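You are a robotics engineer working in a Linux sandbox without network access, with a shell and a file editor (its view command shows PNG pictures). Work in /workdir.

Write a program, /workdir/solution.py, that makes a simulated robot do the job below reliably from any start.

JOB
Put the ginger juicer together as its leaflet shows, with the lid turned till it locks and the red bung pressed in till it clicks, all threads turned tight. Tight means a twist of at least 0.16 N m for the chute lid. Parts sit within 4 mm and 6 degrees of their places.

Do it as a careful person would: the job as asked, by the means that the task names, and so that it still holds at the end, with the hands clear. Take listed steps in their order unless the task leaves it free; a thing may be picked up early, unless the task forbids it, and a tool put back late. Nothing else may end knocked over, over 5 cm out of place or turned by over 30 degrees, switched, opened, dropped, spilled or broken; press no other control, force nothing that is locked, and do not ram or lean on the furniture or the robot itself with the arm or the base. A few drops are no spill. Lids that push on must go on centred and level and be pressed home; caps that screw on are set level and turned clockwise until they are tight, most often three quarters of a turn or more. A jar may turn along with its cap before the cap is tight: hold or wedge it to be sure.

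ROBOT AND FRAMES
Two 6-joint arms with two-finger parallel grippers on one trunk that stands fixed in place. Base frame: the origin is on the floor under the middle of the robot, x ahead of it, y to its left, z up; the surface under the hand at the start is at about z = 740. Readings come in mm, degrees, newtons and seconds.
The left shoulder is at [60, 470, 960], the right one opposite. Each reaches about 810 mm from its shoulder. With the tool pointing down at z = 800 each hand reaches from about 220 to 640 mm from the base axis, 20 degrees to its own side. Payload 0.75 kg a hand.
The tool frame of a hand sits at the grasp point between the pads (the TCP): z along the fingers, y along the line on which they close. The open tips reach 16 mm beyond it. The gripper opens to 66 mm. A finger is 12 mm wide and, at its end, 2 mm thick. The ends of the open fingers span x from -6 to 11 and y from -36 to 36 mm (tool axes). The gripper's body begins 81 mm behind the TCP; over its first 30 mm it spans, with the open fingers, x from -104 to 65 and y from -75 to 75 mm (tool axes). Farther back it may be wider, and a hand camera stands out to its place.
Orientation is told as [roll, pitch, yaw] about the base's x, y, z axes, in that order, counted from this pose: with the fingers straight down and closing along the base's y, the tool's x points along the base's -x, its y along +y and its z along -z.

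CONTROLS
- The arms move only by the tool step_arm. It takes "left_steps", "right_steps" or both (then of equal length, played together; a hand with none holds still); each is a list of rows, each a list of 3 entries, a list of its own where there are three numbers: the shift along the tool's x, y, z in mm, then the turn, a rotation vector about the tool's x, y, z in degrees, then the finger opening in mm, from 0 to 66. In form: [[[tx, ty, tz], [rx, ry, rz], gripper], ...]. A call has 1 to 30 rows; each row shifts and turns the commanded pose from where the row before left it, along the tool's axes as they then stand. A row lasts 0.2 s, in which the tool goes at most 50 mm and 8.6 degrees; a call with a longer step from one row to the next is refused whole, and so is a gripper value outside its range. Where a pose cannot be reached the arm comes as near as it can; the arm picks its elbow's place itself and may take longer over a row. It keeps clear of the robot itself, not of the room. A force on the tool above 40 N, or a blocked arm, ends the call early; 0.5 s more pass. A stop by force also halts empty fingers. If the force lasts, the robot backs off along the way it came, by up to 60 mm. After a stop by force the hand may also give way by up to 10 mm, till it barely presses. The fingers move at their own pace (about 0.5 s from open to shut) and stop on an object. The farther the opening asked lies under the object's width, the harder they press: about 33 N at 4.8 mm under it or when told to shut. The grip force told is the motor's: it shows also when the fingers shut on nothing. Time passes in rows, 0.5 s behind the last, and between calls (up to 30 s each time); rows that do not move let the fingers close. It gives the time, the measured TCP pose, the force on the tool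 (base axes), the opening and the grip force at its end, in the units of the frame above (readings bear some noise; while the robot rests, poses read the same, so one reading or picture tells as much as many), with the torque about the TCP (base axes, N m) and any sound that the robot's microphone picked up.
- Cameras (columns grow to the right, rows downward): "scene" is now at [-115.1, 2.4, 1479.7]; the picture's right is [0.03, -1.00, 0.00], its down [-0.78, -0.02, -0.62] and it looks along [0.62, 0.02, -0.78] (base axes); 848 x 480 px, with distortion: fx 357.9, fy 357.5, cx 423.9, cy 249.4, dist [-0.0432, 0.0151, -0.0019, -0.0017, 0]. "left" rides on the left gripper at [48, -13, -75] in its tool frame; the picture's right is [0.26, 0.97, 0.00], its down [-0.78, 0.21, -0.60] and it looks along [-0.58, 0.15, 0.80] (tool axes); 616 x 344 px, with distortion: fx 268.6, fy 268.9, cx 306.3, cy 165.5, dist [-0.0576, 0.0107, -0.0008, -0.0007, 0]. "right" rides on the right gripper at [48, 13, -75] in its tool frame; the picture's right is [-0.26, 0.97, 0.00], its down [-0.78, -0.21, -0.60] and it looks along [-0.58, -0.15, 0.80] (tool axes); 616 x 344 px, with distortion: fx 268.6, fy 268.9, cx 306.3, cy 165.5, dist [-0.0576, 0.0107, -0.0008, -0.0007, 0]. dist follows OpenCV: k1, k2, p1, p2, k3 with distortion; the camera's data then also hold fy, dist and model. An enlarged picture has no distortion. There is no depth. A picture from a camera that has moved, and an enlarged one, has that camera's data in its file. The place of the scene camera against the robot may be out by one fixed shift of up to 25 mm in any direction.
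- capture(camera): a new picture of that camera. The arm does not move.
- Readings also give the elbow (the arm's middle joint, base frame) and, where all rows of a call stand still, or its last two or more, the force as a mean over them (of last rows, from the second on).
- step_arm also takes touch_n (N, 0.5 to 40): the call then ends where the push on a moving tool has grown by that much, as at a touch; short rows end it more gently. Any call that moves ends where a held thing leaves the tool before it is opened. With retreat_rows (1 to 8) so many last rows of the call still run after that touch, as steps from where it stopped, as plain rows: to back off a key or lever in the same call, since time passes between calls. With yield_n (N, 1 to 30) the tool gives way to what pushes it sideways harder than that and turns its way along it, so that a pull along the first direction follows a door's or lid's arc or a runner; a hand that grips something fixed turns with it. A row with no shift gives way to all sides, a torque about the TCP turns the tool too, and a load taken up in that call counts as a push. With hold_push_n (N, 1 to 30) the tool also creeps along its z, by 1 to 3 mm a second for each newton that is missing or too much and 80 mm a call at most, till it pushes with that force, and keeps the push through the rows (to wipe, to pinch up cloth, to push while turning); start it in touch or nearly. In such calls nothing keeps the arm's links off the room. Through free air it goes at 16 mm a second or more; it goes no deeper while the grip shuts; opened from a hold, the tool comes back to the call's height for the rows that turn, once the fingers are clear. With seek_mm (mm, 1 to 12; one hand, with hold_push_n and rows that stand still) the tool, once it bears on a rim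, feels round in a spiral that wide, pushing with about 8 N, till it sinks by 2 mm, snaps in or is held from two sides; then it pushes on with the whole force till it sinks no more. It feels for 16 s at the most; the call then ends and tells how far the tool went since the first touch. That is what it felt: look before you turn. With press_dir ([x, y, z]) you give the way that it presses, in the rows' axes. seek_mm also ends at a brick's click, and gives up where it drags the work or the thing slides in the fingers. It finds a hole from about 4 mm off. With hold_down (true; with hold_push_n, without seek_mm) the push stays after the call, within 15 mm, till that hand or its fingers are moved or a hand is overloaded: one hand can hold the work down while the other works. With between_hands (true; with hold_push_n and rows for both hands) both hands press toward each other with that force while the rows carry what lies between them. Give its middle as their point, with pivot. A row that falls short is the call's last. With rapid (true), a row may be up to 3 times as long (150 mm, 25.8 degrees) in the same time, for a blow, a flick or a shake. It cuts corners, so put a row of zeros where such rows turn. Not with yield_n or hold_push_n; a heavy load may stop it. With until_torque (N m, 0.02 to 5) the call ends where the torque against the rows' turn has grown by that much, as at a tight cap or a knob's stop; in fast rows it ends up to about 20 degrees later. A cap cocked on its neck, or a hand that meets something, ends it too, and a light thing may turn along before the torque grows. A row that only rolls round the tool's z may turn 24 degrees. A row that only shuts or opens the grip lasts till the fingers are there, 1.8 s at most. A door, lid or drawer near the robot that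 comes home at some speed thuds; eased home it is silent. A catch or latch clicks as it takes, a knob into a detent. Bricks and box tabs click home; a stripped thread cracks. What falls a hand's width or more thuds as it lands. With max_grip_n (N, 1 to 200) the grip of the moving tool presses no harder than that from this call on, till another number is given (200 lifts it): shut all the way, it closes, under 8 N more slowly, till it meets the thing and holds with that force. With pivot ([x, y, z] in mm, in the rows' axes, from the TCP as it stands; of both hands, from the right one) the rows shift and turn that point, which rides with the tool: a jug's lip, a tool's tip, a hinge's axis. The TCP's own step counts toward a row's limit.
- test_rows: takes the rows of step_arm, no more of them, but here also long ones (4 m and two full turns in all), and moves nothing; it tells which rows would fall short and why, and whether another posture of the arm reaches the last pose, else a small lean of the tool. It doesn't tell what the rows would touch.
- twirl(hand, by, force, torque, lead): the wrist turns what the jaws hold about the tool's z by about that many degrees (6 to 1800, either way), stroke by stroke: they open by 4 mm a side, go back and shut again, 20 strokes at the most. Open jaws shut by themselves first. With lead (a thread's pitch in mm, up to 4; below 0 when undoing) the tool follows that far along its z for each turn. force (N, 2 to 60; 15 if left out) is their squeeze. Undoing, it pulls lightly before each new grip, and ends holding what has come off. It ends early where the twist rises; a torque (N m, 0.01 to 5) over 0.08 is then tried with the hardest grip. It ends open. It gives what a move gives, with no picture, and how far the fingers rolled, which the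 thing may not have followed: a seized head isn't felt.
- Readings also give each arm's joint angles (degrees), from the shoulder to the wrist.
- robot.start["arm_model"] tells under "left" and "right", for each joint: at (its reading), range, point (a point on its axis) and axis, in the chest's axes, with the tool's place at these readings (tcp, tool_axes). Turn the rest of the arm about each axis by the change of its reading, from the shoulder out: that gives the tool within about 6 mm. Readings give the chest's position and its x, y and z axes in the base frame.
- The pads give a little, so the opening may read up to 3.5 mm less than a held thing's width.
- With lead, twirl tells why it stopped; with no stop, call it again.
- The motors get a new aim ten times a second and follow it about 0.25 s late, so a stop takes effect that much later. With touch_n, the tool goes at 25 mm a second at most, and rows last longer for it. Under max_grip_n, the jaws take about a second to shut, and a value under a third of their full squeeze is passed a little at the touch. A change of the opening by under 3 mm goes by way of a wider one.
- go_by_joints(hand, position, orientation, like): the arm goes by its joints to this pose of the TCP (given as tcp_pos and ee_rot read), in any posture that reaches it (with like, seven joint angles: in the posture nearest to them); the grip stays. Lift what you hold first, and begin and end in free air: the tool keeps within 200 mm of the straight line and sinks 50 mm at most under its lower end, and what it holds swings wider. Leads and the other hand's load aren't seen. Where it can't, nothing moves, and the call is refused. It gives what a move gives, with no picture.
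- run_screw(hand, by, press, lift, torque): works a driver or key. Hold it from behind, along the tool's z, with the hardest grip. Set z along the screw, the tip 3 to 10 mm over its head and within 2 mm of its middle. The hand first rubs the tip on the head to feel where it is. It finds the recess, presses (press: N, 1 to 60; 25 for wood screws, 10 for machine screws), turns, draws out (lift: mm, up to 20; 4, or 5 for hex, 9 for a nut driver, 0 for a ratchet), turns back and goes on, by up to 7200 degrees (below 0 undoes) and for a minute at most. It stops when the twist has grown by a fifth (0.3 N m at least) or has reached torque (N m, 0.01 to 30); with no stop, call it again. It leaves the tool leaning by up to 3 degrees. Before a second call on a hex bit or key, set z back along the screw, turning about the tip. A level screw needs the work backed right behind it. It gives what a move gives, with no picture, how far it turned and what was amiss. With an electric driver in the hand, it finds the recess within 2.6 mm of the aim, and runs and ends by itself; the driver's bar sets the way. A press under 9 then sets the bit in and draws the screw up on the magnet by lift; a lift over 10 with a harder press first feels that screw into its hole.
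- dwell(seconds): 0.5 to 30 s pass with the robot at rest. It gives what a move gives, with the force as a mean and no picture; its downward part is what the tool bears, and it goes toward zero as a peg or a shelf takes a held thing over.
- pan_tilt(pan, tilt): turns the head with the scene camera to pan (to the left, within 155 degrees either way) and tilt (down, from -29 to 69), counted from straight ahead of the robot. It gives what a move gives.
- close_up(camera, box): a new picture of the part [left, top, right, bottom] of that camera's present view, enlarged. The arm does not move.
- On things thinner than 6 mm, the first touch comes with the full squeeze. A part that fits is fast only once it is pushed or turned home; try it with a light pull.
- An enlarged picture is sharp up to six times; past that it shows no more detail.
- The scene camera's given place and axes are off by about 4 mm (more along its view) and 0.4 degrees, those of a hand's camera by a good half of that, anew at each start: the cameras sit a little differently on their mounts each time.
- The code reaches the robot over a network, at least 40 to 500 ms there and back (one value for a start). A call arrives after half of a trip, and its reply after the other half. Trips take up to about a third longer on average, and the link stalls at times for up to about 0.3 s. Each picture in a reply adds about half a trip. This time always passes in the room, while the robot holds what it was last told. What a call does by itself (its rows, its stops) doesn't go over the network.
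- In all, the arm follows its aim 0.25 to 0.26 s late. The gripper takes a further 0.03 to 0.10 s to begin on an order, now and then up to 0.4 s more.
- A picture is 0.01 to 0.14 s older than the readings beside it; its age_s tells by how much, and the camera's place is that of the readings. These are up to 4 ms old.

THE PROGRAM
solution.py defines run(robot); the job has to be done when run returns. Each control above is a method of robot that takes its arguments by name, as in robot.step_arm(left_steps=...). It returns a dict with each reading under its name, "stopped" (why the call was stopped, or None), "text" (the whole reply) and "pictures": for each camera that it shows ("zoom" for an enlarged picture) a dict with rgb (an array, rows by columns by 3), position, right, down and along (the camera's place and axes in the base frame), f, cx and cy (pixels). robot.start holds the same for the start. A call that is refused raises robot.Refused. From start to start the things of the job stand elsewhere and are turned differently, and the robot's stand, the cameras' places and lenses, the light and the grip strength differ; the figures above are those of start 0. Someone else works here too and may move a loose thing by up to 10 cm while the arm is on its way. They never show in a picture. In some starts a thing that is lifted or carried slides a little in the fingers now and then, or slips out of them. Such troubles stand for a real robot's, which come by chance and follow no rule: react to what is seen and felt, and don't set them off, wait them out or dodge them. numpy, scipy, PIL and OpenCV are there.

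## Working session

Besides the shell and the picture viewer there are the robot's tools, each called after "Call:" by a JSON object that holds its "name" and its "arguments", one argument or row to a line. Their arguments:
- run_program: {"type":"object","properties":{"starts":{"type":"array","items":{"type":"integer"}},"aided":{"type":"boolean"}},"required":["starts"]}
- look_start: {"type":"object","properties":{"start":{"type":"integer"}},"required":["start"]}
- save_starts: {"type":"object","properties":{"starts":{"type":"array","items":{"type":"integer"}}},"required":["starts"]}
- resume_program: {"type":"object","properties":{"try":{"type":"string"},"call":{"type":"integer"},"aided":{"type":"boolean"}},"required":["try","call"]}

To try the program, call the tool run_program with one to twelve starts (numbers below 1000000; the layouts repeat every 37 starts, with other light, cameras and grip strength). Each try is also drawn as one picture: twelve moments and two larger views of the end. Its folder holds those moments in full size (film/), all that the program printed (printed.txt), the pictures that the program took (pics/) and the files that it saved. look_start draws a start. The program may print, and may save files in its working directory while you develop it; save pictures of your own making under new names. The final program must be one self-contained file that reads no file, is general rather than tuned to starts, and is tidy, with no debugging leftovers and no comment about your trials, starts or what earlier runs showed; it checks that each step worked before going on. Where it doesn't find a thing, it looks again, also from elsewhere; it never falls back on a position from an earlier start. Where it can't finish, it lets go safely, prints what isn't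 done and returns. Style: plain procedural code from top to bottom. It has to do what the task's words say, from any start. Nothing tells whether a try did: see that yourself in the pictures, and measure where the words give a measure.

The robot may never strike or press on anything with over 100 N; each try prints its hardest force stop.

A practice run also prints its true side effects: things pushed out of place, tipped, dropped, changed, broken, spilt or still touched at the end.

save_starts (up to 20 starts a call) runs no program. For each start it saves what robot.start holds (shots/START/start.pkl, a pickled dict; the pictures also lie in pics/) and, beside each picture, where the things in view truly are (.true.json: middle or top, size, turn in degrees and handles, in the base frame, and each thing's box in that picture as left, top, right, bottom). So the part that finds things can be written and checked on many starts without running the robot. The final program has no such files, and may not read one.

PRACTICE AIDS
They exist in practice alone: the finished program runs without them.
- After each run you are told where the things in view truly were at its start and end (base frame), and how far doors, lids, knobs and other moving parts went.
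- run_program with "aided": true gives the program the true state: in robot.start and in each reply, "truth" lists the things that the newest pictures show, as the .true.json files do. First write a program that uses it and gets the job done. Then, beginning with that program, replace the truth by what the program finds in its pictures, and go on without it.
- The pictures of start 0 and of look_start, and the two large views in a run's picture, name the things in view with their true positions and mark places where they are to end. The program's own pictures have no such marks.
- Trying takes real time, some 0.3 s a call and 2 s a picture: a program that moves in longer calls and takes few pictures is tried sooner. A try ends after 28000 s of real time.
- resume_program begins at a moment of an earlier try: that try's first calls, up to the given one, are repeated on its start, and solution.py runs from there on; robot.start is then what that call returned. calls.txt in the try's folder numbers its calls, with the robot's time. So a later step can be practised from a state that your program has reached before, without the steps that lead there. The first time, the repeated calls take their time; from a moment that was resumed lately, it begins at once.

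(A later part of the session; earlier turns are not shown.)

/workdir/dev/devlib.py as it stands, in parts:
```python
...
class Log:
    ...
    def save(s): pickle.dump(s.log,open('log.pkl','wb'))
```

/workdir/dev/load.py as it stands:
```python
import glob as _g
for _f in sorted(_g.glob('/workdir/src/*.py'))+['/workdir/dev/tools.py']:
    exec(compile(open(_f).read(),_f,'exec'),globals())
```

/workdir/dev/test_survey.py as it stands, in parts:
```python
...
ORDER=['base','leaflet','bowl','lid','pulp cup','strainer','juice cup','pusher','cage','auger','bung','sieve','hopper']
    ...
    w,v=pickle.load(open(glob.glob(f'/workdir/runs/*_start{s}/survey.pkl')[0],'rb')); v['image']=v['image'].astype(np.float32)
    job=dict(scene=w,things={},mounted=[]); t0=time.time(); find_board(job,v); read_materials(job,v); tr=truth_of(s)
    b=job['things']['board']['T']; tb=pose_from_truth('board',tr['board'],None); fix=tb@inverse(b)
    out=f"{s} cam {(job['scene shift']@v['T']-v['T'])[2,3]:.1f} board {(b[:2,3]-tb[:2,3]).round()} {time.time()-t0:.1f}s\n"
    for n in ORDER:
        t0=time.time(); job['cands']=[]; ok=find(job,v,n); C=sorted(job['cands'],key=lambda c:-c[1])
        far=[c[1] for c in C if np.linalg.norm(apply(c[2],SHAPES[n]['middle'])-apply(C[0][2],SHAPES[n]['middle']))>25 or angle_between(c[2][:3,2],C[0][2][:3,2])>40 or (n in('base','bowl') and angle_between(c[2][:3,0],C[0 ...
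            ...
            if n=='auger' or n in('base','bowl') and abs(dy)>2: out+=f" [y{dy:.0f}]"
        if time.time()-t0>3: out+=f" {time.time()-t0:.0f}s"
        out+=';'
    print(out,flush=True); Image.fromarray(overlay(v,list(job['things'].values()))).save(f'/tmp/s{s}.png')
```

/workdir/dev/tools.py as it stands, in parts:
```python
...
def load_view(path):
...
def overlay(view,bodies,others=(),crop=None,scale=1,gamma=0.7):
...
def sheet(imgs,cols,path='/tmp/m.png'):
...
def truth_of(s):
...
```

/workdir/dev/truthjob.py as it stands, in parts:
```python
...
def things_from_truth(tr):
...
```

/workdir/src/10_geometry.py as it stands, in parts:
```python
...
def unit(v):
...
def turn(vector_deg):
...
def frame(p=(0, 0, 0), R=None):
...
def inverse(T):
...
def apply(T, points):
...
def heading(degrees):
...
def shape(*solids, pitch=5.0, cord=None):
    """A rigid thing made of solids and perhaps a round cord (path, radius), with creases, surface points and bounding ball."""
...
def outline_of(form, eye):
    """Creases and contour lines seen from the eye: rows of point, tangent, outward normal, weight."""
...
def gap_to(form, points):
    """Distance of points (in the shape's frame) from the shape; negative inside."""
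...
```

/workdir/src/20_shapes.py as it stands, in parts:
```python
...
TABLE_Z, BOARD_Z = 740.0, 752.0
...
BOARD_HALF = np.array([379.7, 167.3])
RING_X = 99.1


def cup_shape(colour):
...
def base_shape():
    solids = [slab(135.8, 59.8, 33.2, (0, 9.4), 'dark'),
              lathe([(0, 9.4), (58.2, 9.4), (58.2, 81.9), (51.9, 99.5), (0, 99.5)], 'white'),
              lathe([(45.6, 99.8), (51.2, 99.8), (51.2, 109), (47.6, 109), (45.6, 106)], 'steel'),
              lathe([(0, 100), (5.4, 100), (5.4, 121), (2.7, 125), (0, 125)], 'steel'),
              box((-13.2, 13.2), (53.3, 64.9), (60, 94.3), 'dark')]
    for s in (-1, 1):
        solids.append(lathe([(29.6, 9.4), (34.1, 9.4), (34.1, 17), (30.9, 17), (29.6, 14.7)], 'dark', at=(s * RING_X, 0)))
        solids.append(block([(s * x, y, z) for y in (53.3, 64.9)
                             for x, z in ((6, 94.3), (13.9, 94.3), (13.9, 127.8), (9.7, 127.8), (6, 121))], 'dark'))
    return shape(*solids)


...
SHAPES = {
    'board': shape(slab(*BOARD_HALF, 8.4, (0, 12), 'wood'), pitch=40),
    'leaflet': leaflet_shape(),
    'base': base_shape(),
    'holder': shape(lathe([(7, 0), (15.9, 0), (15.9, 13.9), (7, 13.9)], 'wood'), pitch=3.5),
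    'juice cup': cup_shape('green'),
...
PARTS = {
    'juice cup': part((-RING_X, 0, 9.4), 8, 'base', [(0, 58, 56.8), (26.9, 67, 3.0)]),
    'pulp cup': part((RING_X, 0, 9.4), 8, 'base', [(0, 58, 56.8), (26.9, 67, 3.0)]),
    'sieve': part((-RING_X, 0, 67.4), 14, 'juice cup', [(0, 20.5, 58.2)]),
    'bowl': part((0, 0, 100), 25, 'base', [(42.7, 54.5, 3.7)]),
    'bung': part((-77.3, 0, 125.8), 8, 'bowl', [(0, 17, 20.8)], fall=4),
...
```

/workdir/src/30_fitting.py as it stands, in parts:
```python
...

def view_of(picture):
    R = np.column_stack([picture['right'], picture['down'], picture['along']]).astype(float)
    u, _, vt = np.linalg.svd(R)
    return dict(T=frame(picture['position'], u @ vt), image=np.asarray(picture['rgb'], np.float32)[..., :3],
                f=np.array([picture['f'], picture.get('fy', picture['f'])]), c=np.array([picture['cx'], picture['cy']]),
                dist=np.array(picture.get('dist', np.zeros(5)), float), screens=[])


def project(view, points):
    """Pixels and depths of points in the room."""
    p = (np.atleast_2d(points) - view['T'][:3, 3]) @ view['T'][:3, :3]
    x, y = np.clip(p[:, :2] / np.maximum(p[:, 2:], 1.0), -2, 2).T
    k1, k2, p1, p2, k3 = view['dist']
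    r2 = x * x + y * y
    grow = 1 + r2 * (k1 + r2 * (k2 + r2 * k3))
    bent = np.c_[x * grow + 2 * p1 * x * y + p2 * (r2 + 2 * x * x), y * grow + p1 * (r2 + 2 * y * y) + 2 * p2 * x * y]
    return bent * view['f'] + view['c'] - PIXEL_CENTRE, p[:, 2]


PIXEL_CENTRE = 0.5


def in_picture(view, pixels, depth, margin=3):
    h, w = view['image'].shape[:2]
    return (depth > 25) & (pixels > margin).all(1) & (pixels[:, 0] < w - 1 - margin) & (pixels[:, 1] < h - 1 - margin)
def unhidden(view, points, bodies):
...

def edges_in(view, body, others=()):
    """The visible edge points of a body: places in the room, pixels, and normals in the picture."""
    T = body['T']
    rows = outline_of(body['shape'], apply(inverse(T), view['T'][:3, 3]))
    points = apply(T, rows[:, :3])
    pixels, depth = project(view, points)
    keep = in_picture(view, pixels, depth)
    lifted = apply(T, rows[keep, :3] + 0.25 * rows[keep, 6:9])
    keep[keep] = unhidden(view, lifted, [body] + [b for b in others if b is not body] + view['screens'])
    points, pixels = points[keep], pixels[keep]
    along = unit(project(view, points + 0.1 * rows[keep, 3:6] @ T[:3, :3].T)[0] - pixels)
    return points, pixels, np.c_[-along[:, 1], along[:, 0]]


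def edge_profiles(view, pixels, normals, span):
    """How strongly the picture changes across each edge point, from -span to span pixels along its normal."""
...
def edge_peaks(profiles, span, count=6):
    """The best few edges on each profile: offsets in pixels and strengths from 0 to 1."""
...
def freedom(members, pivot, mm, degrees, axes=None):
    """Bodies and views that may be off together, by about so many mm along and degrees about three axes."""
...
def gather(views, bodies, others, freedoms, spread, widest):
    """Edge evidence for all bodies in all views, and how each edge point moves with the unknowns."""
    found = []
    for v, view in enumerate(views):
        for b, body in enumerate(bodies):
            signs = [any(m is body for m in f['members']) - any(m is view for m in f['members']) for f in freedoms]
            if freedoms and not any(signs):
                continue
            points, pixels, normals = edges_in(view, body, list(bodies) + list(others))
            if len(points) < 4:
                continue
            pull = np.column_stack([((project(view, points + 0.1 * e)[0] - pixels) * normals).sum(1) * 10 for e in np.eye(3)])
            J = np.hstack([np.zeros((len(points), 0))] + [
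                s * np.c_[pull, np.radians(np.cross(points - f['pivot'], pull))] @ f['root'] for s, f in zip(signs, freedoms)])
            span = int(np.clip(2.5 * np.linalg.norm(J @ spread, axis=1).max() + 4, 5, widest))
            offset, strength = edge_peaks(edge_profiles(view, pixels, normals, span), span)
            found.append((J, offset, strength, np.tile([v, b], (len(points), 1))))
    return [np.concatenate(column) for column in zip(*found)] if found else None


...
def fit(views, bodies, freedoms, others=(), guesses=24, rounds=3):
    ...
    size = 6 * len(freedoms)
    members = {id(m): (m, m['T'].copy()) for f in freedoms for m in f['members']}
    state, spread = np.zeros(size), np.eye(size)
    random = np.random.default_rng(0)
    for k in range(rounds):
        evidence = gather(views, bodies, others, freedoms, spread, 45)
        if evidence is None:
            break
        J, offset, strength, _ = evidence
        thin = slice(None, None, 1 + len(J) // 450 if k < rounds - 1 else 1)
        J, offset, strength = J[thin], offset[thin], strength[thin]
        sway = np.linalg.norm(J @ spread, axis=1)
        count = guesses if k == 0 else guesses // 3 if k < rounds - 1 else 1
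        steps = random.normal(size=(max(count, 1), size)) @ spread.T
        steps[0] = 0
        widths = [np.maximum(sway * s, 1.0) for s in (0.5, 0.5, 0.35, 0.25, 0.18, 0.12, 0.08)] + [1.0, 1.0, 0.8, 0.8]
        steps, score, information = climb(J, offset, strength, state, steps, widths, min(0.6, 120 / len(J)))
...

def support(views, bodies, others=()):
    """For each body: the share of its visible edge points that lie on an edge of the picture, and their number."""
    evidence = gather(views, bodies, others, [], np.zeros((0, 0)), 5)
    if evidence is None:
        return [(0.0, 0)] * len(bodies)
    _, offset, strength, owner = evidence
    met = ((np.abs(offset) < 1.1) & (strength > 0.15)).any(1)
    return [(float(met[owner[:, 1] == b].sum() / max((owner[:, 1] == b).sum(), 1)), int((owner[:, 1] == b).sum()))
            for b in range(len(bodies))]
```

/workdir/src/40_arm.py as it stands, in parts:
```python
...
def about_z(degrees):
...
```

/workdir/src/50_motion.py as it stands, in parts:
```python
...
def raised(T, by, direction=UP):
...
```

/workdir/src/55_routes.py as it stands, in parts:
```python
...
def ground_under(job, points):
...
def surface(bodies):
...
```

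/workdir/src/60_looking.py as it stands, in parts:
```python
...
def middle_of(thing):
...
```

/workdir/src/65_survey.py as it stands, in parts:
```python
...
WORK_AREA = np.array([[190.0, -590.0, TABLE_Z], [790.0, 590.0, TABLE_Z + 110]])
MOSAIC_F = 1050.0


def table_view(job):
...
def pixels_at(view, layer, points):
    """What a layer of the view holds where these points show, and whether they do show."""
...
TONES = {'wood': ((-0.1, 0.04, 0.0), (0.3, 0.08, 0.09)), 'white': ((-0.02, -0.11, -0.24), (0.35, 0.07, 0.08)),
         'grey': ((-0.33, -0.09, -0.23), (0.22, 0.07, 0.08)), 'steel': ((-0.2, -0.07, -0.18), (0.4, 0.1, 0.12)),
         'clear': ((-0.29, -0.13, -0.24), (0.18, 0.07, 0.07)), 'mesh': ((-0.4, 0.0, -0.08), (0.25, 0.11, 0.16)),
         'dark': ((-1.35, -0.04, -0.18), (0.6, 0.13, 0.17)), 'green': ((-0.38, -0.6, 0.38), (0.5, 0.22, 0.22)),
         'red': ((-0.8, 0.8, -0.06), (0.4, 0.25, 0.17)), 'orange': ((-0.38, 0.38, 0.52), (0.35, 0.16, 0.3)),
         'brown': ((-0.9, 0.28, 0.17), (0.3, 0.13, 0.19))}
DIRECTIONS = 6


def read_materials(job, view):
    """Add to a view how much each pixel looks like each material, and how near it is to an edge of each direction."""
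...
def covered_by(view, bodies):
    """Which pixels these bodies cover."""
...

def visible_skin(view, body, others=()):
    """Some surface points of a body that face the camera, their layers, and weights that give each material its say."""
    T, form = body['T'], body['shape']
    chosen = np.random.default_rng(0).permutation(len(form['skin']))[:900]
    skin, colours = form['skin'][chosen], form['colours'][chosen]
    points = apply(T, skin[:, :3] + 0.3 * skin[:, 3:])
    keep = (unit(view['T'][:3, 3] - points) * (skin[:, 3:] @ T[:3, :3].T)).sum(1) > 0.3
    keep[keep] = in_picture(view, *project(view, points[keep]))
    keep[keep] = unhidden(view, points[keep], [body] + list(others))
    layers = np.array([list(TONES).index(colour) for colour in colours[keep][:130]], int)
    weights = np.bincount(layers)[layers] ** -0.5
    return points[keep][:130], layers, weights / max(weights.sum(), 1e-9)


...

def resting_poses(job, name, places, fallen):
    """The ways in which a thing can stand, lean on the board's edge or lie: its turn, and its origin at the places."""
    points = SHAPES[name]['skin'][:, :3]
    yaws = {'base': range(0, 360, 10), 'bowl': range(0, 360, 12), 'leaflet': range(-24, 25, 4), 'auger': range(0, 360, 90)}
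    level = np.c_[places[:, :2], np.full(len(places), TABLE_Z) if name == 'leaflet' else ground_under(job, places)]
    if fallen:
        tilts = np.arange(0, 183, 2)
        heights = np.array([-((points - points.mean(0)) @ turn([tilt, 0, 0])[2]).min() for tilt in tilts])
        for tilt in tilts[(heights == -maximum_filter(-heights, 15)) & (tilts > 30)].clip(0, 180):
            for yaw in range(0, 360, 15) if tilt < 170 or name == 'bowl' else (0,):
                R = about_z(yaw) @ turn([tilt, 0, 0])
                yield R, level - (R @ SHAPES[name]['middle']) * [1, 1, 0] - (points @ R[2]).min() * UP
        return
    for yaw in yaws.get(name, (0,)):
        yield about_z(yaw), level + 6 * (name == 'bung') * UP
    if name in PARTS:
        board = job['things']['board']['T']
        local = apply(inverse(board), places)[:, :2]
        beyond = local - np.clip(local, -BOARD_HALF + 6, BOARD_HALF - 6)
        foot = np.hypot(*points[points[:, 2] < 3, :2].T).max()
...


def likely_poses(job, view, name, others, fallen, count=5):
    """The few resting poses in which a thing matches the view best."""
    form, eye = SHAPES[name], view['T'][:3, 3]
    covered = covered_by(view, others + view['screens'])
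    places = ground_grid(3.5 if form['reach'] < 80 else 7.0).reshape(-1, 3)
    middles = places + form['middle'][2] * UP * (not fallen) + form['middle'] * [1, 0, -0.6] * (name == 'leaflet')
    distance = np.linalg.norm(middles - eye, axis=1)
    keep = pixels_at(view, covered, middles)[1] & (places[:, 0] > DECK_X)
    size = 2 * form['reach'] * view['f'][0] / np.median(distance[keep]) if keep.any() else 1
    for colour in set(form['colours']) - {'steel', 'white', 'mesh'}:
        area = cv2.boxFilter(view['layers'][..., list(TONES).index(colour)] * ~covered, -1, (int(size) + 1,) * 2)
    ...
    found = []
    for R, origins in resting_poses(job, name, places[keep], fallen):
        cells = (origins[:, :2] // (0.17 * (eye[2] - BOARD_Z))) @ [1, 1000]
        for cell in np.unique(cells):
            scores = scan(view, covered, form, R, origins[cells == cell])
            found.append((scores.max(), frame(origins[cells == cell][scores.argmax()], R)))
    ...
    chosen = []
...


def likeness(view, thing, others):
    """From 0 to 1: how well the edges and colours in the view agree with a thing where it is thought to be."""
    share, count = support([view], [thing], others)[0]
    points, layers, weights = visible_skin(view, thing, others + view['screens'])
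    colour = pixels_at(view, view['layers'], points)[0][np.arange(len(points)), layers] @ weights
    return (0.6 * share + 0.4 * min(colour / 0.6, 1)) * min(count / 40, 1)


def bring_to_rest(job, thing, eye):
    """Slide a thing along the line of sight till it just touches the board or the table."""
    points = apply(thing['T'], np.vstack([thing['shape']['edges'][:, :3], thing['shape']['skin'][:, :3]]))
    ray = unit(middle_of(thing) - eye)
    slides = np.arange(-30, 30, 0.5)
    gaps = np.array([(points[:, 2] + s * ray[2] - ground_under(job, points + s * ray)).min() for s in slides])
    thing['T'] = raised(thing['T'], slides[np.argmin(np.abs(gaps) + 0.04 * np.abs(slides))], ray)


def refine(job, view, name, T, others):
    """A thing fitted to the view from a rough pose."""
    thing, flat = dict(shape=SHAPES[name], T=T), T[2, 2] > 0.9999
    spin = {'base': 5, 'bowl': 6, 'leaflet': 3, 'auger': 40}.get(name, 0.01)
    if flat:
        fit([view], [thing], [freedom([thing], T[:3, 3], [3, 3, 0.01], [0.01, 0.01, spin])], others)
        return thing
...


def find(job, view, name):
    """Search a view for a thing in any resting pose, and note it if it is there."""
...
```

View /tmp/m.png

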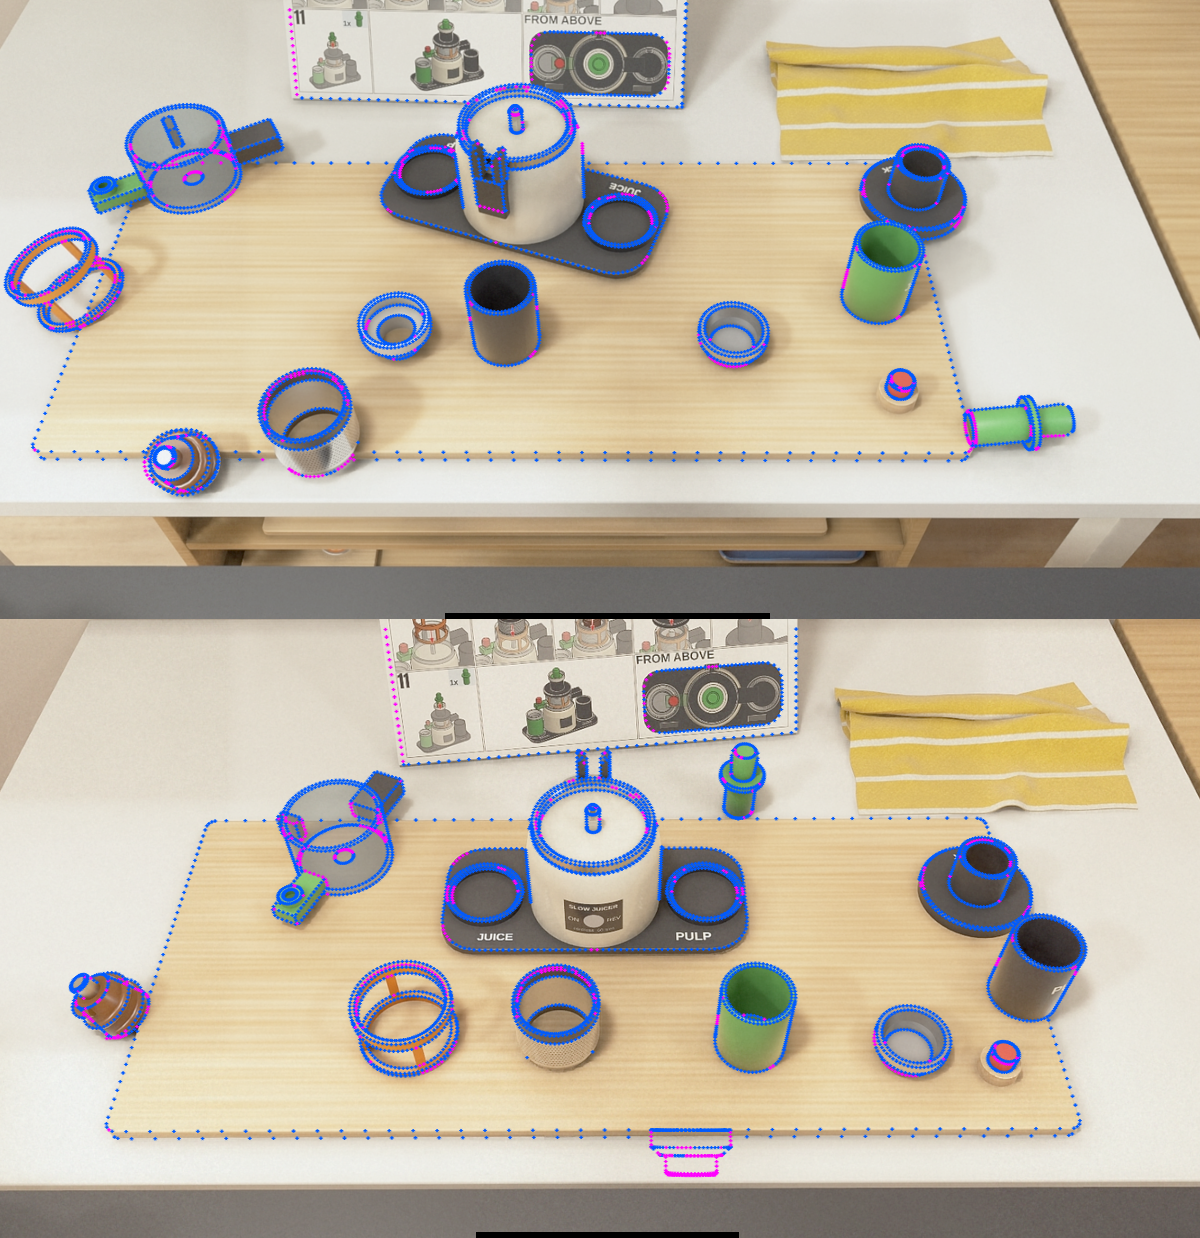

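```bash
cd /workdir && python3 - <<'E'
s=open('src/30_fitting.py').read()
s=s[:s.index("def support(views")]+'''def direction_of(normals):
    return np.round(np.arctan2(normals[:, 1], normals[:, 0]) / np.pi * DIRECTIONS).astype(int) % DIRECTIONS


def balanced(kinds):
    """Weights that add up to one and give a rare kind more say than its numbers would."""
    weights = np.bincount(kinds)[kinds] ** -0.6
    return weights / max(weights.sum(), 1e-9)


def support(views, bodies, others=()):
    """For each body: the share of its visible edge points that lie on an edge of the picture, and their number."""
    shares = []
    for body in bodies:
        met, kinds = [np.zeros(0, bool)], [np.zeros(0, int)]
        for v, view in enumerate(views):
            _, pixels, normals = edges_in(view, body, list(bodies) + list(others))
            if len(pixels):
                offset, strength = edge_peaks(edge_profiles(view, pixels, normals, 5), 5)
                met.append(((np.abs(offset) < 1.1) & (strength > 0.15)).any(1))
                kinds.append(direction_of(normals) + DIRECTIONS * v)
        met = np.concatenate(met)
        shares.append((float(met @ balanced(np.concatenate(kinds))), len(met)))
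    return shares
'''
s=s.replace('''            if freedoms and not any(signs):
                continue
''','''            if not any(signs):
                continue
''').replace('''            J = np.hstack([np.zeros((len(points), 0))] + [
                s * np.c_[pull, np.radians(np.cross(points - f['pivot'], pull))] @ f['root'] for s, f in zip(signs, freedoms)])
''','''            J = np.hstack([s * np.c_[pull, np.radians(np.cross(points - f['pivot'], pull))] @ f['root']
                           for s, f in zip(signs, freedoms)])
''').replace("found.append((J, offset, strength, np.tile([v, b], (len(points), 1))))","found.append((J, offset, strength))").replace("J, offset, strength, _ = evidence","J, offset, strength = evidence")
s=s.replace("    for v, view in enumerate(views):\n        for b, body in enumerate(bodies):\n            signs","    for view in views:\n        for body in bodies:\n            signs")
s=s.replace("PIXEL_CENTRE = 0.5\n\n\n","").replace("def view_of(picture):","PIXEL_CENTRE = 0.5\nDIRECTIONS = 6\n\n\ndef view_of(picture):")
s=s.replace('''    k1, k2, p1, p2, k3 = view['dist']
    r2 = x * x + y * y
    grow = 1 + r2 * (k1 + r2 * (k2 + r2 * k3))
    bent = np.c_[x * grow + 2 * p1 * x * y + p2 * (r2 + 2 * x * x), y * grow + p1 * (r2 + 2 * y * y) + 2 * p2 * x * y]
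    return bent * view['f'] + view['c'] - PIXEL_CENTRE, p[:, 2]
''','''    if view['dist'].any():
        k1, k2, p1, p2, k3 = view['dist']
        r2 = x * x + y * y
        grow = 1 + r2 * (k1 + r2 * (k2 + r2 * k3))
        x, y = x * grow + 2 * p1 * x * y + p2 * (r2 + 2 * x * x), y * grow + p1 * (r2 + 2 * y * y) + 2 * p2 * x * y
    return np.column_stack([x, y]) * view['f'] + (view['c'] - PIXEL_CENTRE), p[:, 2]
''')
open('src/30_fitting.py','w').write(s)

s=open('src/20_shapes.py').read()
s=s.replace("box((-13.2, 13.2), (53.3, 64.9), (60, 94.3), 'dark')]","box((-13.2, 13.2), (53.3, 64.9), (60, 94.3), 'fork')]").replace("(9.7, 127.8), (6, 121))], 'dark'))","(9.7, 127.8), (6, 121))], 'fork'))")
open('src/20_shapes.py','w').write(s)

s=open('src/65_survey.py').read()
s=s.replace("DIRECTIONS = 6\n","TONES['fork'] = TONES['dark']\n")
a=s.index("def visible_skin"); b=s.index("def resting_poses")
s=s[:a]+'''def visible_skin(view, body, others, count):
    """Some surface points of a body that face the camera, and the layers of their materials."""
    T, form = body['T'], body['shape']
    chosen = np.random.default_rng(0).permutation(len(form['skin']))[:4 * count]
    skin = form['skin'][chosen]
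    points = apply(T, skin[:, :3] + 0.3 * skin[:, 3:])
    keep = (unit(view['T'][:3, 3] - points) * (skin[:, 3:] @ T[:3, :3].T)).sum(1) > 0.3
    keep[keep] = in_picture(view, *project(view, points[keep]))
    keep[keep] = unhidden(view, points[keep], [body] + others)
    return points[keep], np.array([list(TONES).index(colour) for colour in form['colours'][chosen][keep]], int)


def scan(view, layers, form, R, places):
    """How well a shape, turned by R, matches the view's layers at each of these nearby places."""
    anchor = places.mean(0)
    body = dict(shape=form, T=frame(anchor, R))
    edges, _, normals = edges_in(dict(view, screens=[]), body, most=260)
    skin, materials = visible_skin(view, body, [], 100)
    if min(len(edges), len(skin)) < 10:
        return np.zeros(len(places))
    points, kinds = np.vstack([skin, edges]), np.r_[materials, len(TONES) + direction_of(normals)]
    pixels = project(view, points)[0]
    moves = np.stack([project(view, points + 5 * e)[0] - project(view, points - 5 * e)[0] for e in np.eye(3)]) / 10
    column, row = (np.clip(pixels[:, k].astype(np.float32) + 0.5 + (places - anchor).astype(np.float32) @ moves[..., k].astype(np.float32),
                           0, layers.shape[1 - k] - 1).astype(np.int32) for k in (0, 1))
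    values = layers.ravel()[(row * layers.shape[1] + column) * layers.shape[2] + kinds]
    return values @ np.r_[balanced(materials), balanced(kinds[len(skin):])] / 2


'''+s[b:]
s=s.replace("    covered = covered_by(view, others + view['screens'])\n","    covered = covered_by(view, others + view['screens'])\n    covered[[0, -1]] = covered[:, [0, -1]] = True\n    layers = np.where(covered[..., None], np.float32(0.2), view['layers'])\n")
s=s.replace("scores = scan(view, covered, form","scores = scan(view, layers, form")
s=s.replace("- {'steel', 'white', 'mesh'}","- {'steel', 'white', 'mesh', 'fork'}")
a=s.index("def likeness"); b=s.index("def refine")
s=s[:a]+'''def likeness(view, thing, others):
    """From 0 to 1: how well the edges and colours in the view agree with a thing where it is thought to be."""
    share, count = support([view], [thing], others)[0]
    points, materials = visible_skin(view, thing, others + view['screens'], 500)
    met = pixels_at(view, view['layers'], points)[0][np.arange(len(points)), materials]
    numbers = np.bincount(materials, minlength=1)
    means = (np.bincount(materials, met, 1) + 1) / (numbers + 2)
    colour = np.exp(np.log(np.minimum(means / 0.5, 1)) @ numbers ** 0.25 / max((numbers ** 0.25).sum(), 1))
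    return share * colour ** 0.6 * min(count / 40, 1)


def bring_to_rest(job, thing, eye):
    """Slide a thing along the line of sight till it just touches the board or the table."""
    board = job['things']['board']
    points = apply(thing['T'], np.vstack([thing['shape']['edges'][:, :3], thing['shape']['skin'][:, :3]]))
    points, ray = points[points[:, 2] < points[:, 2].min() + 16], unit(middle_of(thing) - eye)
    slides = np.arange(-20, 20, 0.5)
    gaps = np.array([min(gap_to(board['shape'], apply(inverse(board['T']), points + s * ray)).min(),
                         points[:, 2].min() + s * ray[2] - TABLE_Z) for s in slides])
    thing['T'] = raised(thing['T'], slides[np.argmin(np.abs(gaps) + 0.25 * np.abs(slides))], ray)


'''+s[b:]
a=s.index("def find(job")
s=s[:a]+'''def others_than(job, name):
    return [thing for other, thing in job['things'].items() if other not in (name, 'board')] + job['fences']


def merit_of(job, view, name, thing):
    """The likeness of a candidate; none if it would lie inside something else."""
    others, points = others_than(job, name), surface([thing])[::5]
    if any(np.mean(gap_to(other['shape'], apply(inverse(other['T']), points)) < -2) > 0.05 for other in others):
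        return 0.0
    return likeness(view, thing, others)


def search(job, view, names, sure=0.72):
    """Search a view for things, first standing and then lying, and note those that are there."""
    things, candidates = job['things'], []
    read_materials(job, view)
    for fallen in (False, True):
        for name in [name for name in names if name not in things and (name in PARTS or not fallen)]:
            t0 = time.time()  # dev
            others = others_than(job, name)
            own = [refine(job, view, name, T, others) for T in likely_poses(job, view, name, others, fallen)]
            merits = [merit_of(job, view, name, thing) for thing in own]
            candidates += [(name, thing) for thing, merit in zip(own, merits) if merit > 0.3]
            job.setdefault('cands', []).extend((name, m, t['T'], time.time() - t0) for t, m in zip(own, merits))  # dev
            if not fallen and max(merits, default=0) > sure:
                things[name] = own[np.argmax(merits)]
    while candidates:
        merits = [merit_of(job, view, name, thing) * (name not in things) for name, thing in candidates]
        name, thing = candidates[np.argmax(merits)]
        if max(merits) < 0.55:
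            break
        things[name] = thing
'''
open('src/65_survey.py','w').write(s)

s=open('src/30_fitting.py').read()
s=s.replace('''def edges_in(view, body, others=()):''','''def edges_in(view, body, others=(), most=5000):''').replace('''    rows = outline_of(body['shape'], apply(inverse(T), view['T'][:3, 3]))
''','''    rows = outline_of(body['shape'], apply(inverse(T), view['T'][:3, 3]))
    rows = rows[::1 + len(rows) // most]
''')
open('src/30_fitting.py','w').write(s)

s=open('dev/test_survey.py').read()
s=s.replace("mounted=[])","mounted=[],fences=[])").replace("read_materials(job,v); ","").replace("    for n in ORDER:\n        t0=time.time(); job['cands']=[]; ok=find(job,v,n); C=sorted(job['cands'],key=lambda c:-c[1])","    t0=time.time(); search(job,v,ORDER); out=out[:-1]+f' all {time.time()-t0:.0f}s\\n'\n    for n in ORDER:\n        ok=n in job['things']; C=sorted([c for c in job['cands'] if c[0]==n],key=lambda c:-c[1])")
s=s.replace("""        if time.time()-t0>3: out+=f" {time.time()-t0:.0f}s"\n""","""        if C and max(c[3] for c in C)>3: out+=f" {max(c[3] for c in C):.0f}s"\n""")
open('dev/test_survey.py','w').write(s)
E
export OMP_NUM_THREADS=1 OPENBLAS_NUM_THREADS=1; (python3 dev/test_survey.py 3 10 > /tmp/o1 2>&1 & python3 -m cProfile -o /tmp/p.out dev/test_survey.py 22 19 >/tmp/o2 2>&1; wait); cat /tmp/o1 /tmp/o2; python3 -c "
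import pstats; pstats.Stats('/tmp/p.out').sort_stats('cumtime').print_stats(22)" | tail -26 | cut -c1-130
```

```text
3 cam 4.8 board [10. 10.] 0.4s all 24s
 base 0.82/0.75 8s; leaf 0.62/0.33; bowl 0.75/0.34 5s; lid 0.85/0.41; pulp 0.82/0.36; stra 0.74/0.34; juic 0.92/0.24; push 0.84/0.58; cage 0.79/0.17; auge 0.65/0.44 [e3 t1/25] [y67]; bung 0.83/0.00; siev 0.86/0.46; hopp 0.95/0.47;
10 cam 6.0 board [ -5. -12.] 0.3s all 23s
 base 0.88/0.78 10s; leaf 0.64/0.47; bowl 0.75/0.32 4s; lid 0.89/0.47; pulp 0.87/0.43; stra 0.73/0.36; juic 0.81/0.72; push 0.89/0.36; cage 0.86/0.10; auge 0.69/0.61 [y172]; bung 0.79/0.00; siev 0.96/0.57; hopp 0.91/0.47;
22 cam 9.7 board [  7. -12.] 0.4s all 37s
 base 0.90/0.78 15s; leaf 0.71/0.50 4s; bowl 0.76/0.33 4s; lid 0.90/0.53; pulp 0.89/0.52; stra 0.79/0.37; juic 0.83/0.42; push 0.87/0.00; cage 0.87/0.25; auge 0.76/0.25 [y-34]; bung 0.82/0.00; siev 0.83/0.47; hopp 0.66/0.53 7s;
19 cam 6.5 board [9. 7.] 0.3s all 23s
 base 0.86/0.74 10s; leaf 0.60/0.48; bowl 0.74/0.26 5s; lid 0.87/0.46; pulp 0.85/0.44; stra 0.73/0.36; juic 0.83/0.16; push 0.83/0.33; cage 0.87/0.28; auge 0.75/0.18 [y19]; bung 0.80/0.00; siev 0.83/0.39; hopp 0.94/0.46;

   ncalls  tottime  percall  cumtime  percall filename:lineno(function)
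    428/1    0.005    0.000   63.239   63.239 {built-in method builtins.exec}
        1    0.003    0.003   63.239   63.239 dev/test_survey.py:1(<module>)
        2    0.027    0.014   59.623   29.812 /workdir/src/65_survey.py:248(search)
       27    2.839    0.105   50.576    1.873 /workdir/src/65_survey.py:171(likely_poses)
    11620    9.346    0.001   46.875    0.004 /workdir/src/65_survey.py:125(scan)
    12528    0.691    0.000   20.353    0.002 /workdir/src/30_fitting.py:41(edges_in)
    24484    0.410    0.000   16.240    0.001 /workdir/src/30_fitting.py:33(unhidden)
    33744   10.432    0.000   14.960    0.000 /workdir/src/10_geometry.py:154(hides)
    11956    3.129    0.000   12.600    0.001 /workdir/src/65_survey.py:113(visible_skin)
    12528    2.812    0.000    8.157    0.001 /workdir/src/10_geometry.py:189(outline_of)
   809072    5.910    0.000    5.910    0.000 {method 'reduce' of 'numpy.ufunc' objects}
   120486    3.193    0.000    5.556    0.000 /workdir/src/30_fitting.py:16(project)
      136    0.050    0.000    4.052    0.030 /workdir/src/30_fitting.py:122(fit)
      116    0.003    0.000    3.914    0.034 /workdir/src/65_survey.py:223(refine)
      342    0.003    0.000    3.114    0.009 /workdir/src/65_survey.py:240(merit_of)
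   302501    0.183    0.000    2.625    0.000 {method 'sum' of 'numpy.ndarray' objects}
    34860    1.487    0.000    2.422    0.000 /workdir/src/65_survey.py:136(<genexpr>)
      336    0.014    0.000    2.196    0.007 /workdir/src/65_survey.py:201(likeness)
        2    0.729    0.365    1.991    0.996 /workdir/src/65_survey.py:79(read_materials)
```

```bash
cd /workdir && export OMP_NUM_THREADS=1 OPENBLAS_NUM_THREADS=1; (python3 dev/test_survey.py 4 6 27 30 > /tmp/o1 2>&1 & python3 dev/test_survey.py 32 35 1 13 >/tmp/o2 2>&1; wait); cat /tmp/o1 /tmp/o2;  python3 -c "
from PIL import Image
a=[Image.open(f'/tmp/s{s}.png').crop((300,0,1600,619)) for s in (22,27)]
M=Image.new('RGB',(1300,1238)); M.paste(a[0],(0,0)); M.paste(a[1],(0,619)); M.save('/tmp/m.png')"
```

```text
4 cam 10.2 board [-11.  -3.] 0.3s all 28s
 base 0.84/0.68 9s; leaf 0.48/0.44 MISSING; bowl 0.80/0.25 4s; lid 0.88/0.48; pulp 0.74/0.53; stra 0.72/0.49 5s; juic 0.84/0.34; push 0.85/0.51 [e3 t-0/82]; cage 0.83/0.16; auge 0.75/0.30 [y-18]; bung 0.79/0.00; siev 0.89/0.45; hopp 0.95/0.49;
6 cam -3.8 board [3. 9.] 0.2s all 28s
 base 0.85/0.68 10s; leaf 0.63/0.39 3s; bowl 0.22/0.20 MISSING; lid 0.83/0.43 [e4 t0/9]; pulp 0.90/0.49; stra 0.72/0.43 6s; juic 0.75/0.19; push 0.87/0.46 [e3 t-0/82]; cage 0.85/0.15 [e3 t0/0]; auge 0.77/0.21 [y-155]; bung 0.80/0.00; siev 0.94/0.41; hopp 0.93/0.49;
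27 cam 5.6 board [-1.  9.] 0.3s all 19s
 base 0.90/0.84 8s; leaf 0.71/0.39; bowl 0.78/0.28; lid 0.87/0.41; pulp 0.90/0.51; stra 0.83/0.37; juic 0.74/0.73; push 0.91/0.32; cage 0.90/0.18; auge 0.84/0.32 [y20]; bung 0.82/0.00; siev 0.94/0.49; hopp 0.94/0.50;
30 cam 9.8 board [ 8. 11.] 0.4s all 29s
 base 0.86/0.72 11s; leaf 0.55/0.35; bowl 0.70/0.34; lid 0.84/0.39; pulp 0.87/0.42; stra 0.67/0.48 5s; juic 0.81/0.55 [e3 t2/17]; push 0.90/0.27; cage 0.86/0.00; auge 0.73/0.11 [y-161]; bung 0.80/0.00; siev 0.93/0.46; hopp 0.93/0.47;
32 cam 8.6 board [  2. -11.] 0.2s all 29s
 base 0.89/0.76 8s; leaf 0.68/0.41; bowl 0.79/0.33 [e3 t0/0]; lid 0.82/0.46 [e3 t1/9]; pulp 0.81/0.46; stra 0.69/0.57 [e3 t0/0] 6s; juic 0.94/0.30 [e3 t0/0]; push 0.82/0.63; cage 0.80/0.07 [e3 t0/0]; auge 0.64/0.53 [e3 t2/20] [y141]; bung 0.84/0.00 [e3 t0/0]; siev 0.88/0.48; hopp 0.96/0.48;
35 cam 4.8 board [-12.   5.] 0.4s all 23s
 base 0.87/0.80 10s; leaf 0.68/0.35; bowl 0.79/0.29 3s; lid 0.90/0.41; pulp 0.74/0.49 [e3 t0/0]; stra 0.75/0.32 [e3 t0/0]; juic 0.82/0.28; push 0.87/0.51 [e4 t-0/82]; cage 0.88/0.27; auge 0.72/0.61 [y-5]; bung 0.79/0.00 [e3 t0/0]; siev 0.86/0.47 [e3 t0/0]; hopp 0.96/0.49;
1 cam 13.1 board [14. 14.] 0.3s all 20s
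 base 0.88/0.77 9s; leaf 0.67/0.46; bowl 0.76/0.31; lid 0.87/0.47; pulp 0.86/0.42; stra 0.75/0.33; juic 0.92/0.28; push 0.91/0.31 [e18 t0/0]; cage 0.85/0.21; auge 0.75/0.25 [y-153]; bung 0.82/0.00; siev 0.95/0.44; hopp 0.96/0.50;
13 cam 11.6 board [  3. -14.] 0.4s all 22s
 base 0.87/0.77 11s; leaf 0.66/0.38; bowl 0.73/0.32; lid 0.89/0.43; pulp 0.89/0.42; stra 0.83/0.33; juic 0.85/0.35; push 0.88/0.00; cage 0.88/0.29; auge 0.83/0.19 [y2]; bung 0.80/0.00; siev 0.96/0.43; hopp 0.95/0.45;
```

View /tmp/m.png

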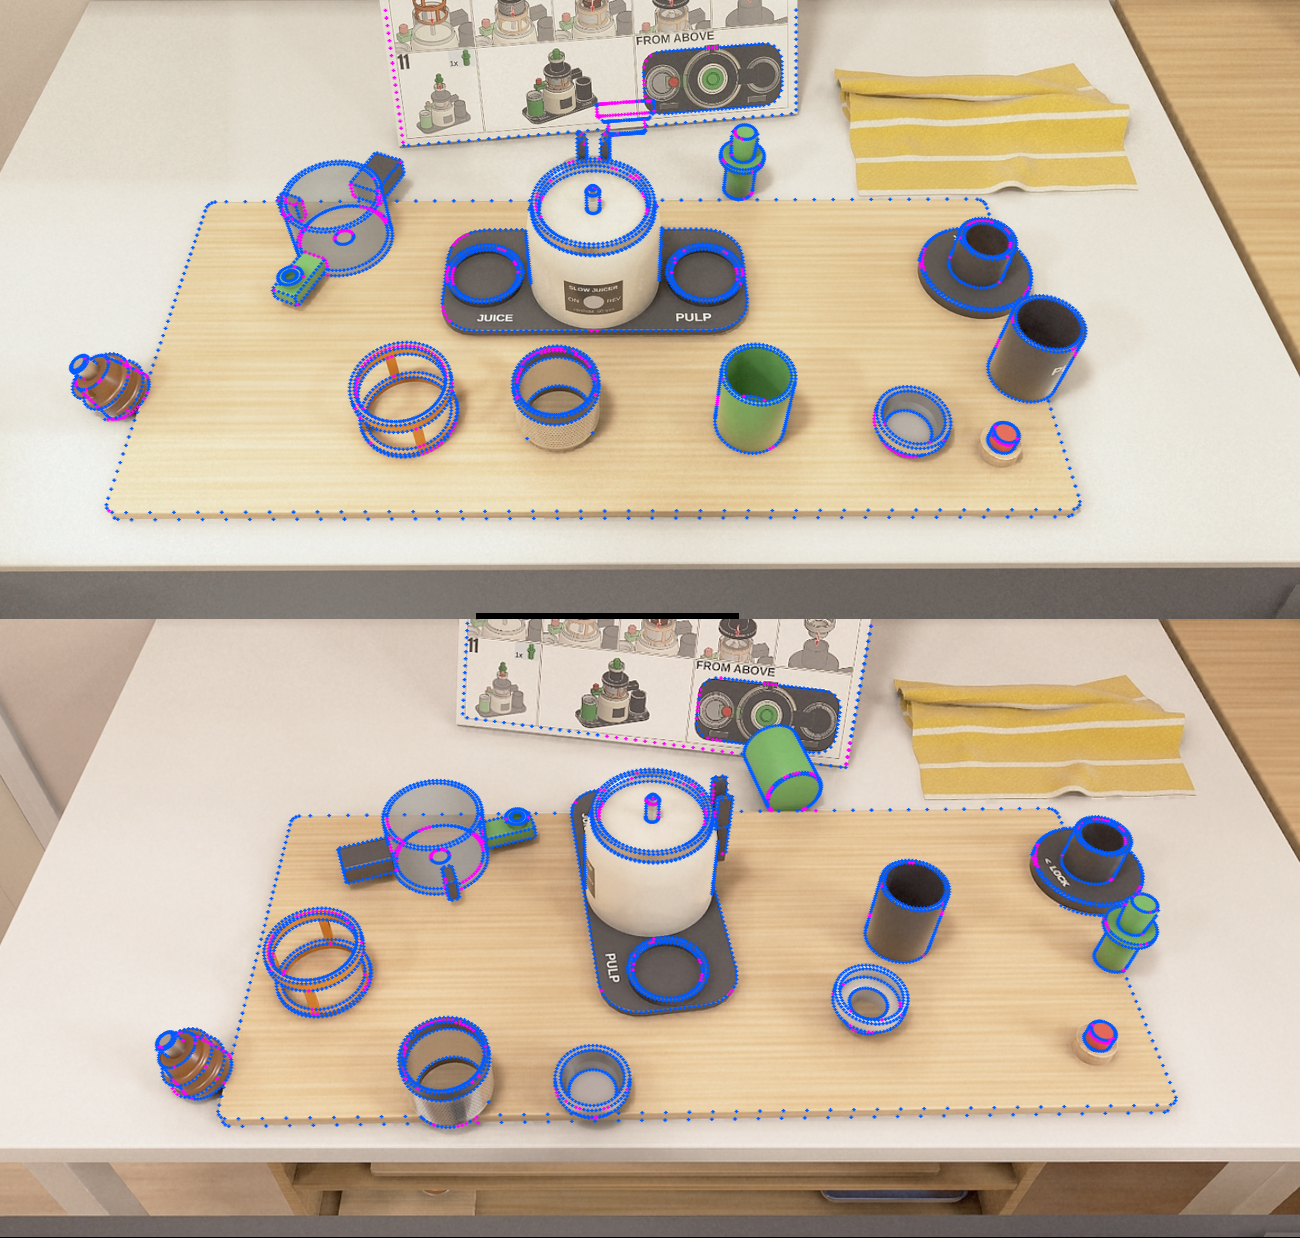

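```bash
cd /workdir && python3 - <<'E'
s=open('src/65_survey.py').read()
s=s.replace('''    for colour in set(form['colours']) - {'steel', 'white', 'mesh', 'fork'}:
        area = cv2.boxFilter(view['layers'][..., list(TONES).index(colour)] * ~covered, -1, (int(size) + 1,) * 2)
        keep &= pixels_at(view, area, middles)[0] > 0.07 * np.mean(form['colours'] == colour)
''','''    colour = max(TONES, key=lambda colour: np.sum(form['colours'] == colour) * (0.01 if colour in ('white', 'mesh') else 1))
    area = cv2.boxFilter(view['layers'][..., list(TONES).index(colour)] * ~covered, -1, (int(size) + 1,) * 2)
    keep &= pixels_at(view, area, middles)[0] > 0.1 * np.mean(form['colours'] == colour)
''')
s=s.replace("    keep[keep] = unhidden(view, points[keep], [body] + others)\n","    opaque = dict(form, solids=[dict(solid, colour='grey') for solid in form['solids']])\n    keep[keep] = unhidden(view, points[keep], [dict(body, shape=opaque)] + others)\n")
a=s.index("def resting_poses"); b=s.index("def likely_poses")
s=s[:a]+'''def lying_poses(job, name, places):
    """The ways in which a part can lie or stand on its head: its turn, and its origin at each of the places."""
    points, tilts = SHAPES[name]['skin'][:, :3], np.arange(0, 181, 2)
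    level = np.c_[places[:, :2], ground_under(job, places)]
    depths = np.array([((points - points.mean(0)) @ turn([tilt, 0, 0])[2]).min() for tilt in tilts])
    for tilt in tilts[(depths == maximum_filter(depths, 15)) & (tilts > 30)]:
        for yaw in range(0, 360, 15) if tilt < 170 or name == 'bowl' else (0,):
            R = about_z(yaw) @ turn([tilt, 0, 0])
            yield R, level - (R @ SHAPES[name]['middle']) * [1, 1, 0] - (points @ R[2]).min() * UP


def standing_poses(job, name, places):
    """The ways in which a thing can stand on the board or the table, or lean from the one to the other."""
    points, board = SHAPES[name]['skin'][:, :3], job['things']['board']['T']
    foot = np.hypot(*points[points[:, 2] < 3, :2].T).max() * (name in PARTS)
    local = apply(inverse(board), places)[:, :2]
    beyond = local - np.clip(local, -BOARD_HALF + 6, BOARD_HALF - 6)
    gap, side = np.linalg.norm(beyond, axis=1) - 6, np.round(np.degrees(np.arctan2(*beyond.T[::-1])) / 45) % 8
    level = np.c_[places[:, :2], np.where(gap < 1, BOARD_Z, TABLE_Z) + HOLDER_DEPTH * (name == 'bung')]
    for yaw in YAWS.get(name, (0,)):
        yield about_z(yaw), level[(gap < 1) | (gap > foot - 3)]
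        for tilt in np.degrees(np.arcsin(np.minimum(12 / foot / np.array([1.1, 1.7]), 0.5))) if foot > 10 else ():
            for k in range(8):
                R = turn(np.cross(UP, board[:3, :3] @ heading(45 * k)) * tilt) @ about_z(yaw)
                leaning = places[(side == k) & (gap > -6) & (gap < foot + 4)]
                yield R, leaning * [1, 1, 0] + (TABLE_Z + foot * np.sin(np.radians(tilt))) * UP


'''+s[b:]
s=s.replace("for R, origins in resting_poses(job, name, places[keep], fallen):","for R, origins in (lying_poses if fallen else standing_poses)(job, name, places[keep]):")
s=s.replace("MOSAIC_F = 1050.0\n","MOSAIC_F = 1050.0\nYAWS = {'base': range(0, 360, 10), 'bowl': range(0, 360, 12), 'leaflet': range(-24, 25, 4), 'auger': range(0, 360, 90)}\n")
s=s.replace("max(merits, default=0) > sure:","max(merits, default=0) > (0.3 if name == 'leaflet' else sure):").replace("sure=0.72","sure=0.68")
s=s.replace("cells = (origins[:, :2] // (0.17 * (eye[2] - BOARD_Z))) @ [1, 1000]","cells = (origins[:, :2] // (0.17 * (eye[2] - BOARD_Z) + 0.6 * form['reach'] - 20)) @ [1, 1000]")
open('src/65_survey.py','w').write(s)
s=open('src/20_shapes.py').read()
s=s.replace("RING_X = 99.1\n","RING_X = 99.1\nHOLDER_DEPTH = 6.0\n")
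open('src/20_shapes.py','w').write(s)
s=open('dev/test_survey.py').read()
s=s.replace("    print(out,flush=True)","    out+='\\n   cup '+' '.join(f\"{c[1]:.2f}@{c[2][:3,2].round(1)}\" for c in sorted(job['cands'],key=lambda c:-c[1]) if c[0]=='juice cup' and c[1]>0.5)\n    print(out,flush=True)")
open('dev/test_survey.py','w').write(s)
E
export OMP_NUM_THREADS=1 OPENBLAS_NUM_THREADS=1; (python3 dev/test_survey.py 4 6 27  > /tmp/o1 2>&1 & python3 dev/test_survey.py 1 22 10 >/tmp/o2 2>&1; wait); cat /tmp/o1 /tmp/o2
cat > /tmp/a.py <<'E'
exec(open('/workdir/dev/load.py').read()); exec(open('/workdir/dev/truthjob.py').read())
ims=[]
for s in (0,2,13,25,31):
    d=f'runs/009_start{s}'; names=json.load(open(d+'/names.json')); tr=truth_of(s); th=things_from_truth(tr)
    for f in sorted(glob.glob(d+'/pics/*zoom.png'))[:13]:
        v=load_view(f); px,_=project(v,middle_of(th['auger']))
        if np.abs(px[0]-[424,240]).max()<70: break
    a=th['auger']; fit([v],[a],[freedom([a],a['T'][:3,3],[12,12,4],0.01)],guesses=300)
    c=project(v,middle_of(a))[0][0]; x0,y0=int(c[0]-85),int(c[1]-85)
    raw=cv2.resize(((v['image'][y0:y0+170,x0:x0+170]/255)**0.7*255).astype(np.uint8),None,fx=2.4,fy=2.4,interpolation=cv2.INTER_CUBIC)
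    ims.append((raw,overlay(v,[a],crop=170,scale=2.4))); print(s,tr['auger']['yaw'],tr['auger']['tilt'],support([v],[a]))
sheet([i[0] for i in ims]+[i[1] for i in ims],5)
E
python3 /tmp/a.py
```

```text
4 cam 10.2 board [-11.  -3.] 0.5s all 24s
 base 0.84/0.68 7s; leaf 0.54/0.48 4s; bowl 0.77/0.44 4s; lid 0.88/0.21; pulp 0.74/0.28; stra 0.72/0.30; juic 0.84/0.34; push 0.84/0.53 [e3 t-0/82]; cage 0.83/0.17; auge 0.76/0.26 [y-5]; bung 0.79/0.00; siev 0.89/0.43; hopp 0.95/0.48;
   cup 0.84@[-0.  0.  1.]
6 cam -3.8 board [3. 9.] 0.4s all 18s
 base 0.85/0.68 7s; leaf 0.53/0.48; bowl 0.76/0.26; lid 0.83/0.22 [e4 t0/9]; pulp 0.90/0.29; stra 0.72/0.27; juic 0.75/0.13; push 0.87/0.46 [e3 t-0/82]; cage 0.85/0.14 [e3 t0/0]; auge 0.77/0.21 [y-155]; bung 0.80/0.00; siev 0.94/0.40; hopp 0.93/0.31;
   cup 0.75@[-0. -0.  1.]
27 cam 5.6 board [-1.  9.] 0.4s all 21s
 base 0.89/0.84 6s; leaf 0.55/0.48; bowl 0.78/0.36 4s; lid 0.86/0.27; pulp 0.90/0.39; stra 0.83/0.32; juic 0.74/0.73; push 0.91/0.34; cage 0.90/0.34; auge 0.84/0.32 [y20]; bung 0.82/0.00; siev 0.94/0.49; hopp 0.94/0.44;
   cup 0.74@[1.  0.2 0. ] 0.73@[1.  0.2 0. ] 0.73@[-1.  -0.2 -0. ] 0.62@[ 0.6 -0.1  0.8] 0.51@[0.4 0.8 0.4]
1 cam 13.1 board [14. 14.] 0.5s all 29s
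 base 0.88/0.77 10s; leaf 0.51/0.42 4s; bowl 0.76/0.39 8s; lid 0.87/0.34; pulp 0.86/0.39; stra 0.75/0.28; juic 0.92/0.27; push 0.90/0.62; cage 0.85/0.23; auge 0.75/0.23 [y-153]; bung 0.82/0.00; siev 0.95/0.41; hopp 0.96/0.35;
   cup 0.92@[-0.  0.  1.] 0.92@[0. 0. 1.]
22 cam 9.7 board [  7. -12.] 0.5s all 25s
 base 0.90/0.78 6s; leaf 0.50/0.45; bowl 0.76/0.37; lid 0.90/0.30; pulp 0.89/0.28; stra 0.79/0.32; juic 0.83/0.36; push 0.87/0.36; cage 0.87/0.11; auge 0.80/0.25 [y-29]; bung 0.82/0.03; siev 0.83/0.41; hopp 0.42/0.30 MISSING 7s;
   cup 0.83@[-0.  0.  1.]
10 cam 6.0 board [ -5. -12.] 0.4s all 21s
 base 0.88/0.78 6s; leaf 0.64/0.49; bowl 0.75/0.41 5s; lid 0.89/0.23; pulp 0.87/0.33; stra 0.73/0.23; juic 0.81/0.72; push 0.89/0.36; cage 0.86/0.00; auge 0.71/0.22 [y22]; bung 0.79/0.00; siev 0.96/0.57; hopp 0.91/0.21;
   cup 0.81@[ 1.  -0.1  0. ] 0.80@[ 1.  -0.1  0. ] 0.72@[-1.   0.1  0. ] 0.69@[-1.   0.1  0. ] 0.65@[ 0.2 -0.1 -1. ]
0 164.0 0 [(0.728145249862867, 232)]
2 -167.0 24 [(0.49494058820045195, 246)]
13 64.0 0 [(0.2038716326601982, 226)]
25 -36.0 0 [(0.30521148383173635, 225)]
31 -102.0 0 [(0.7784799349689301, 240)]
```

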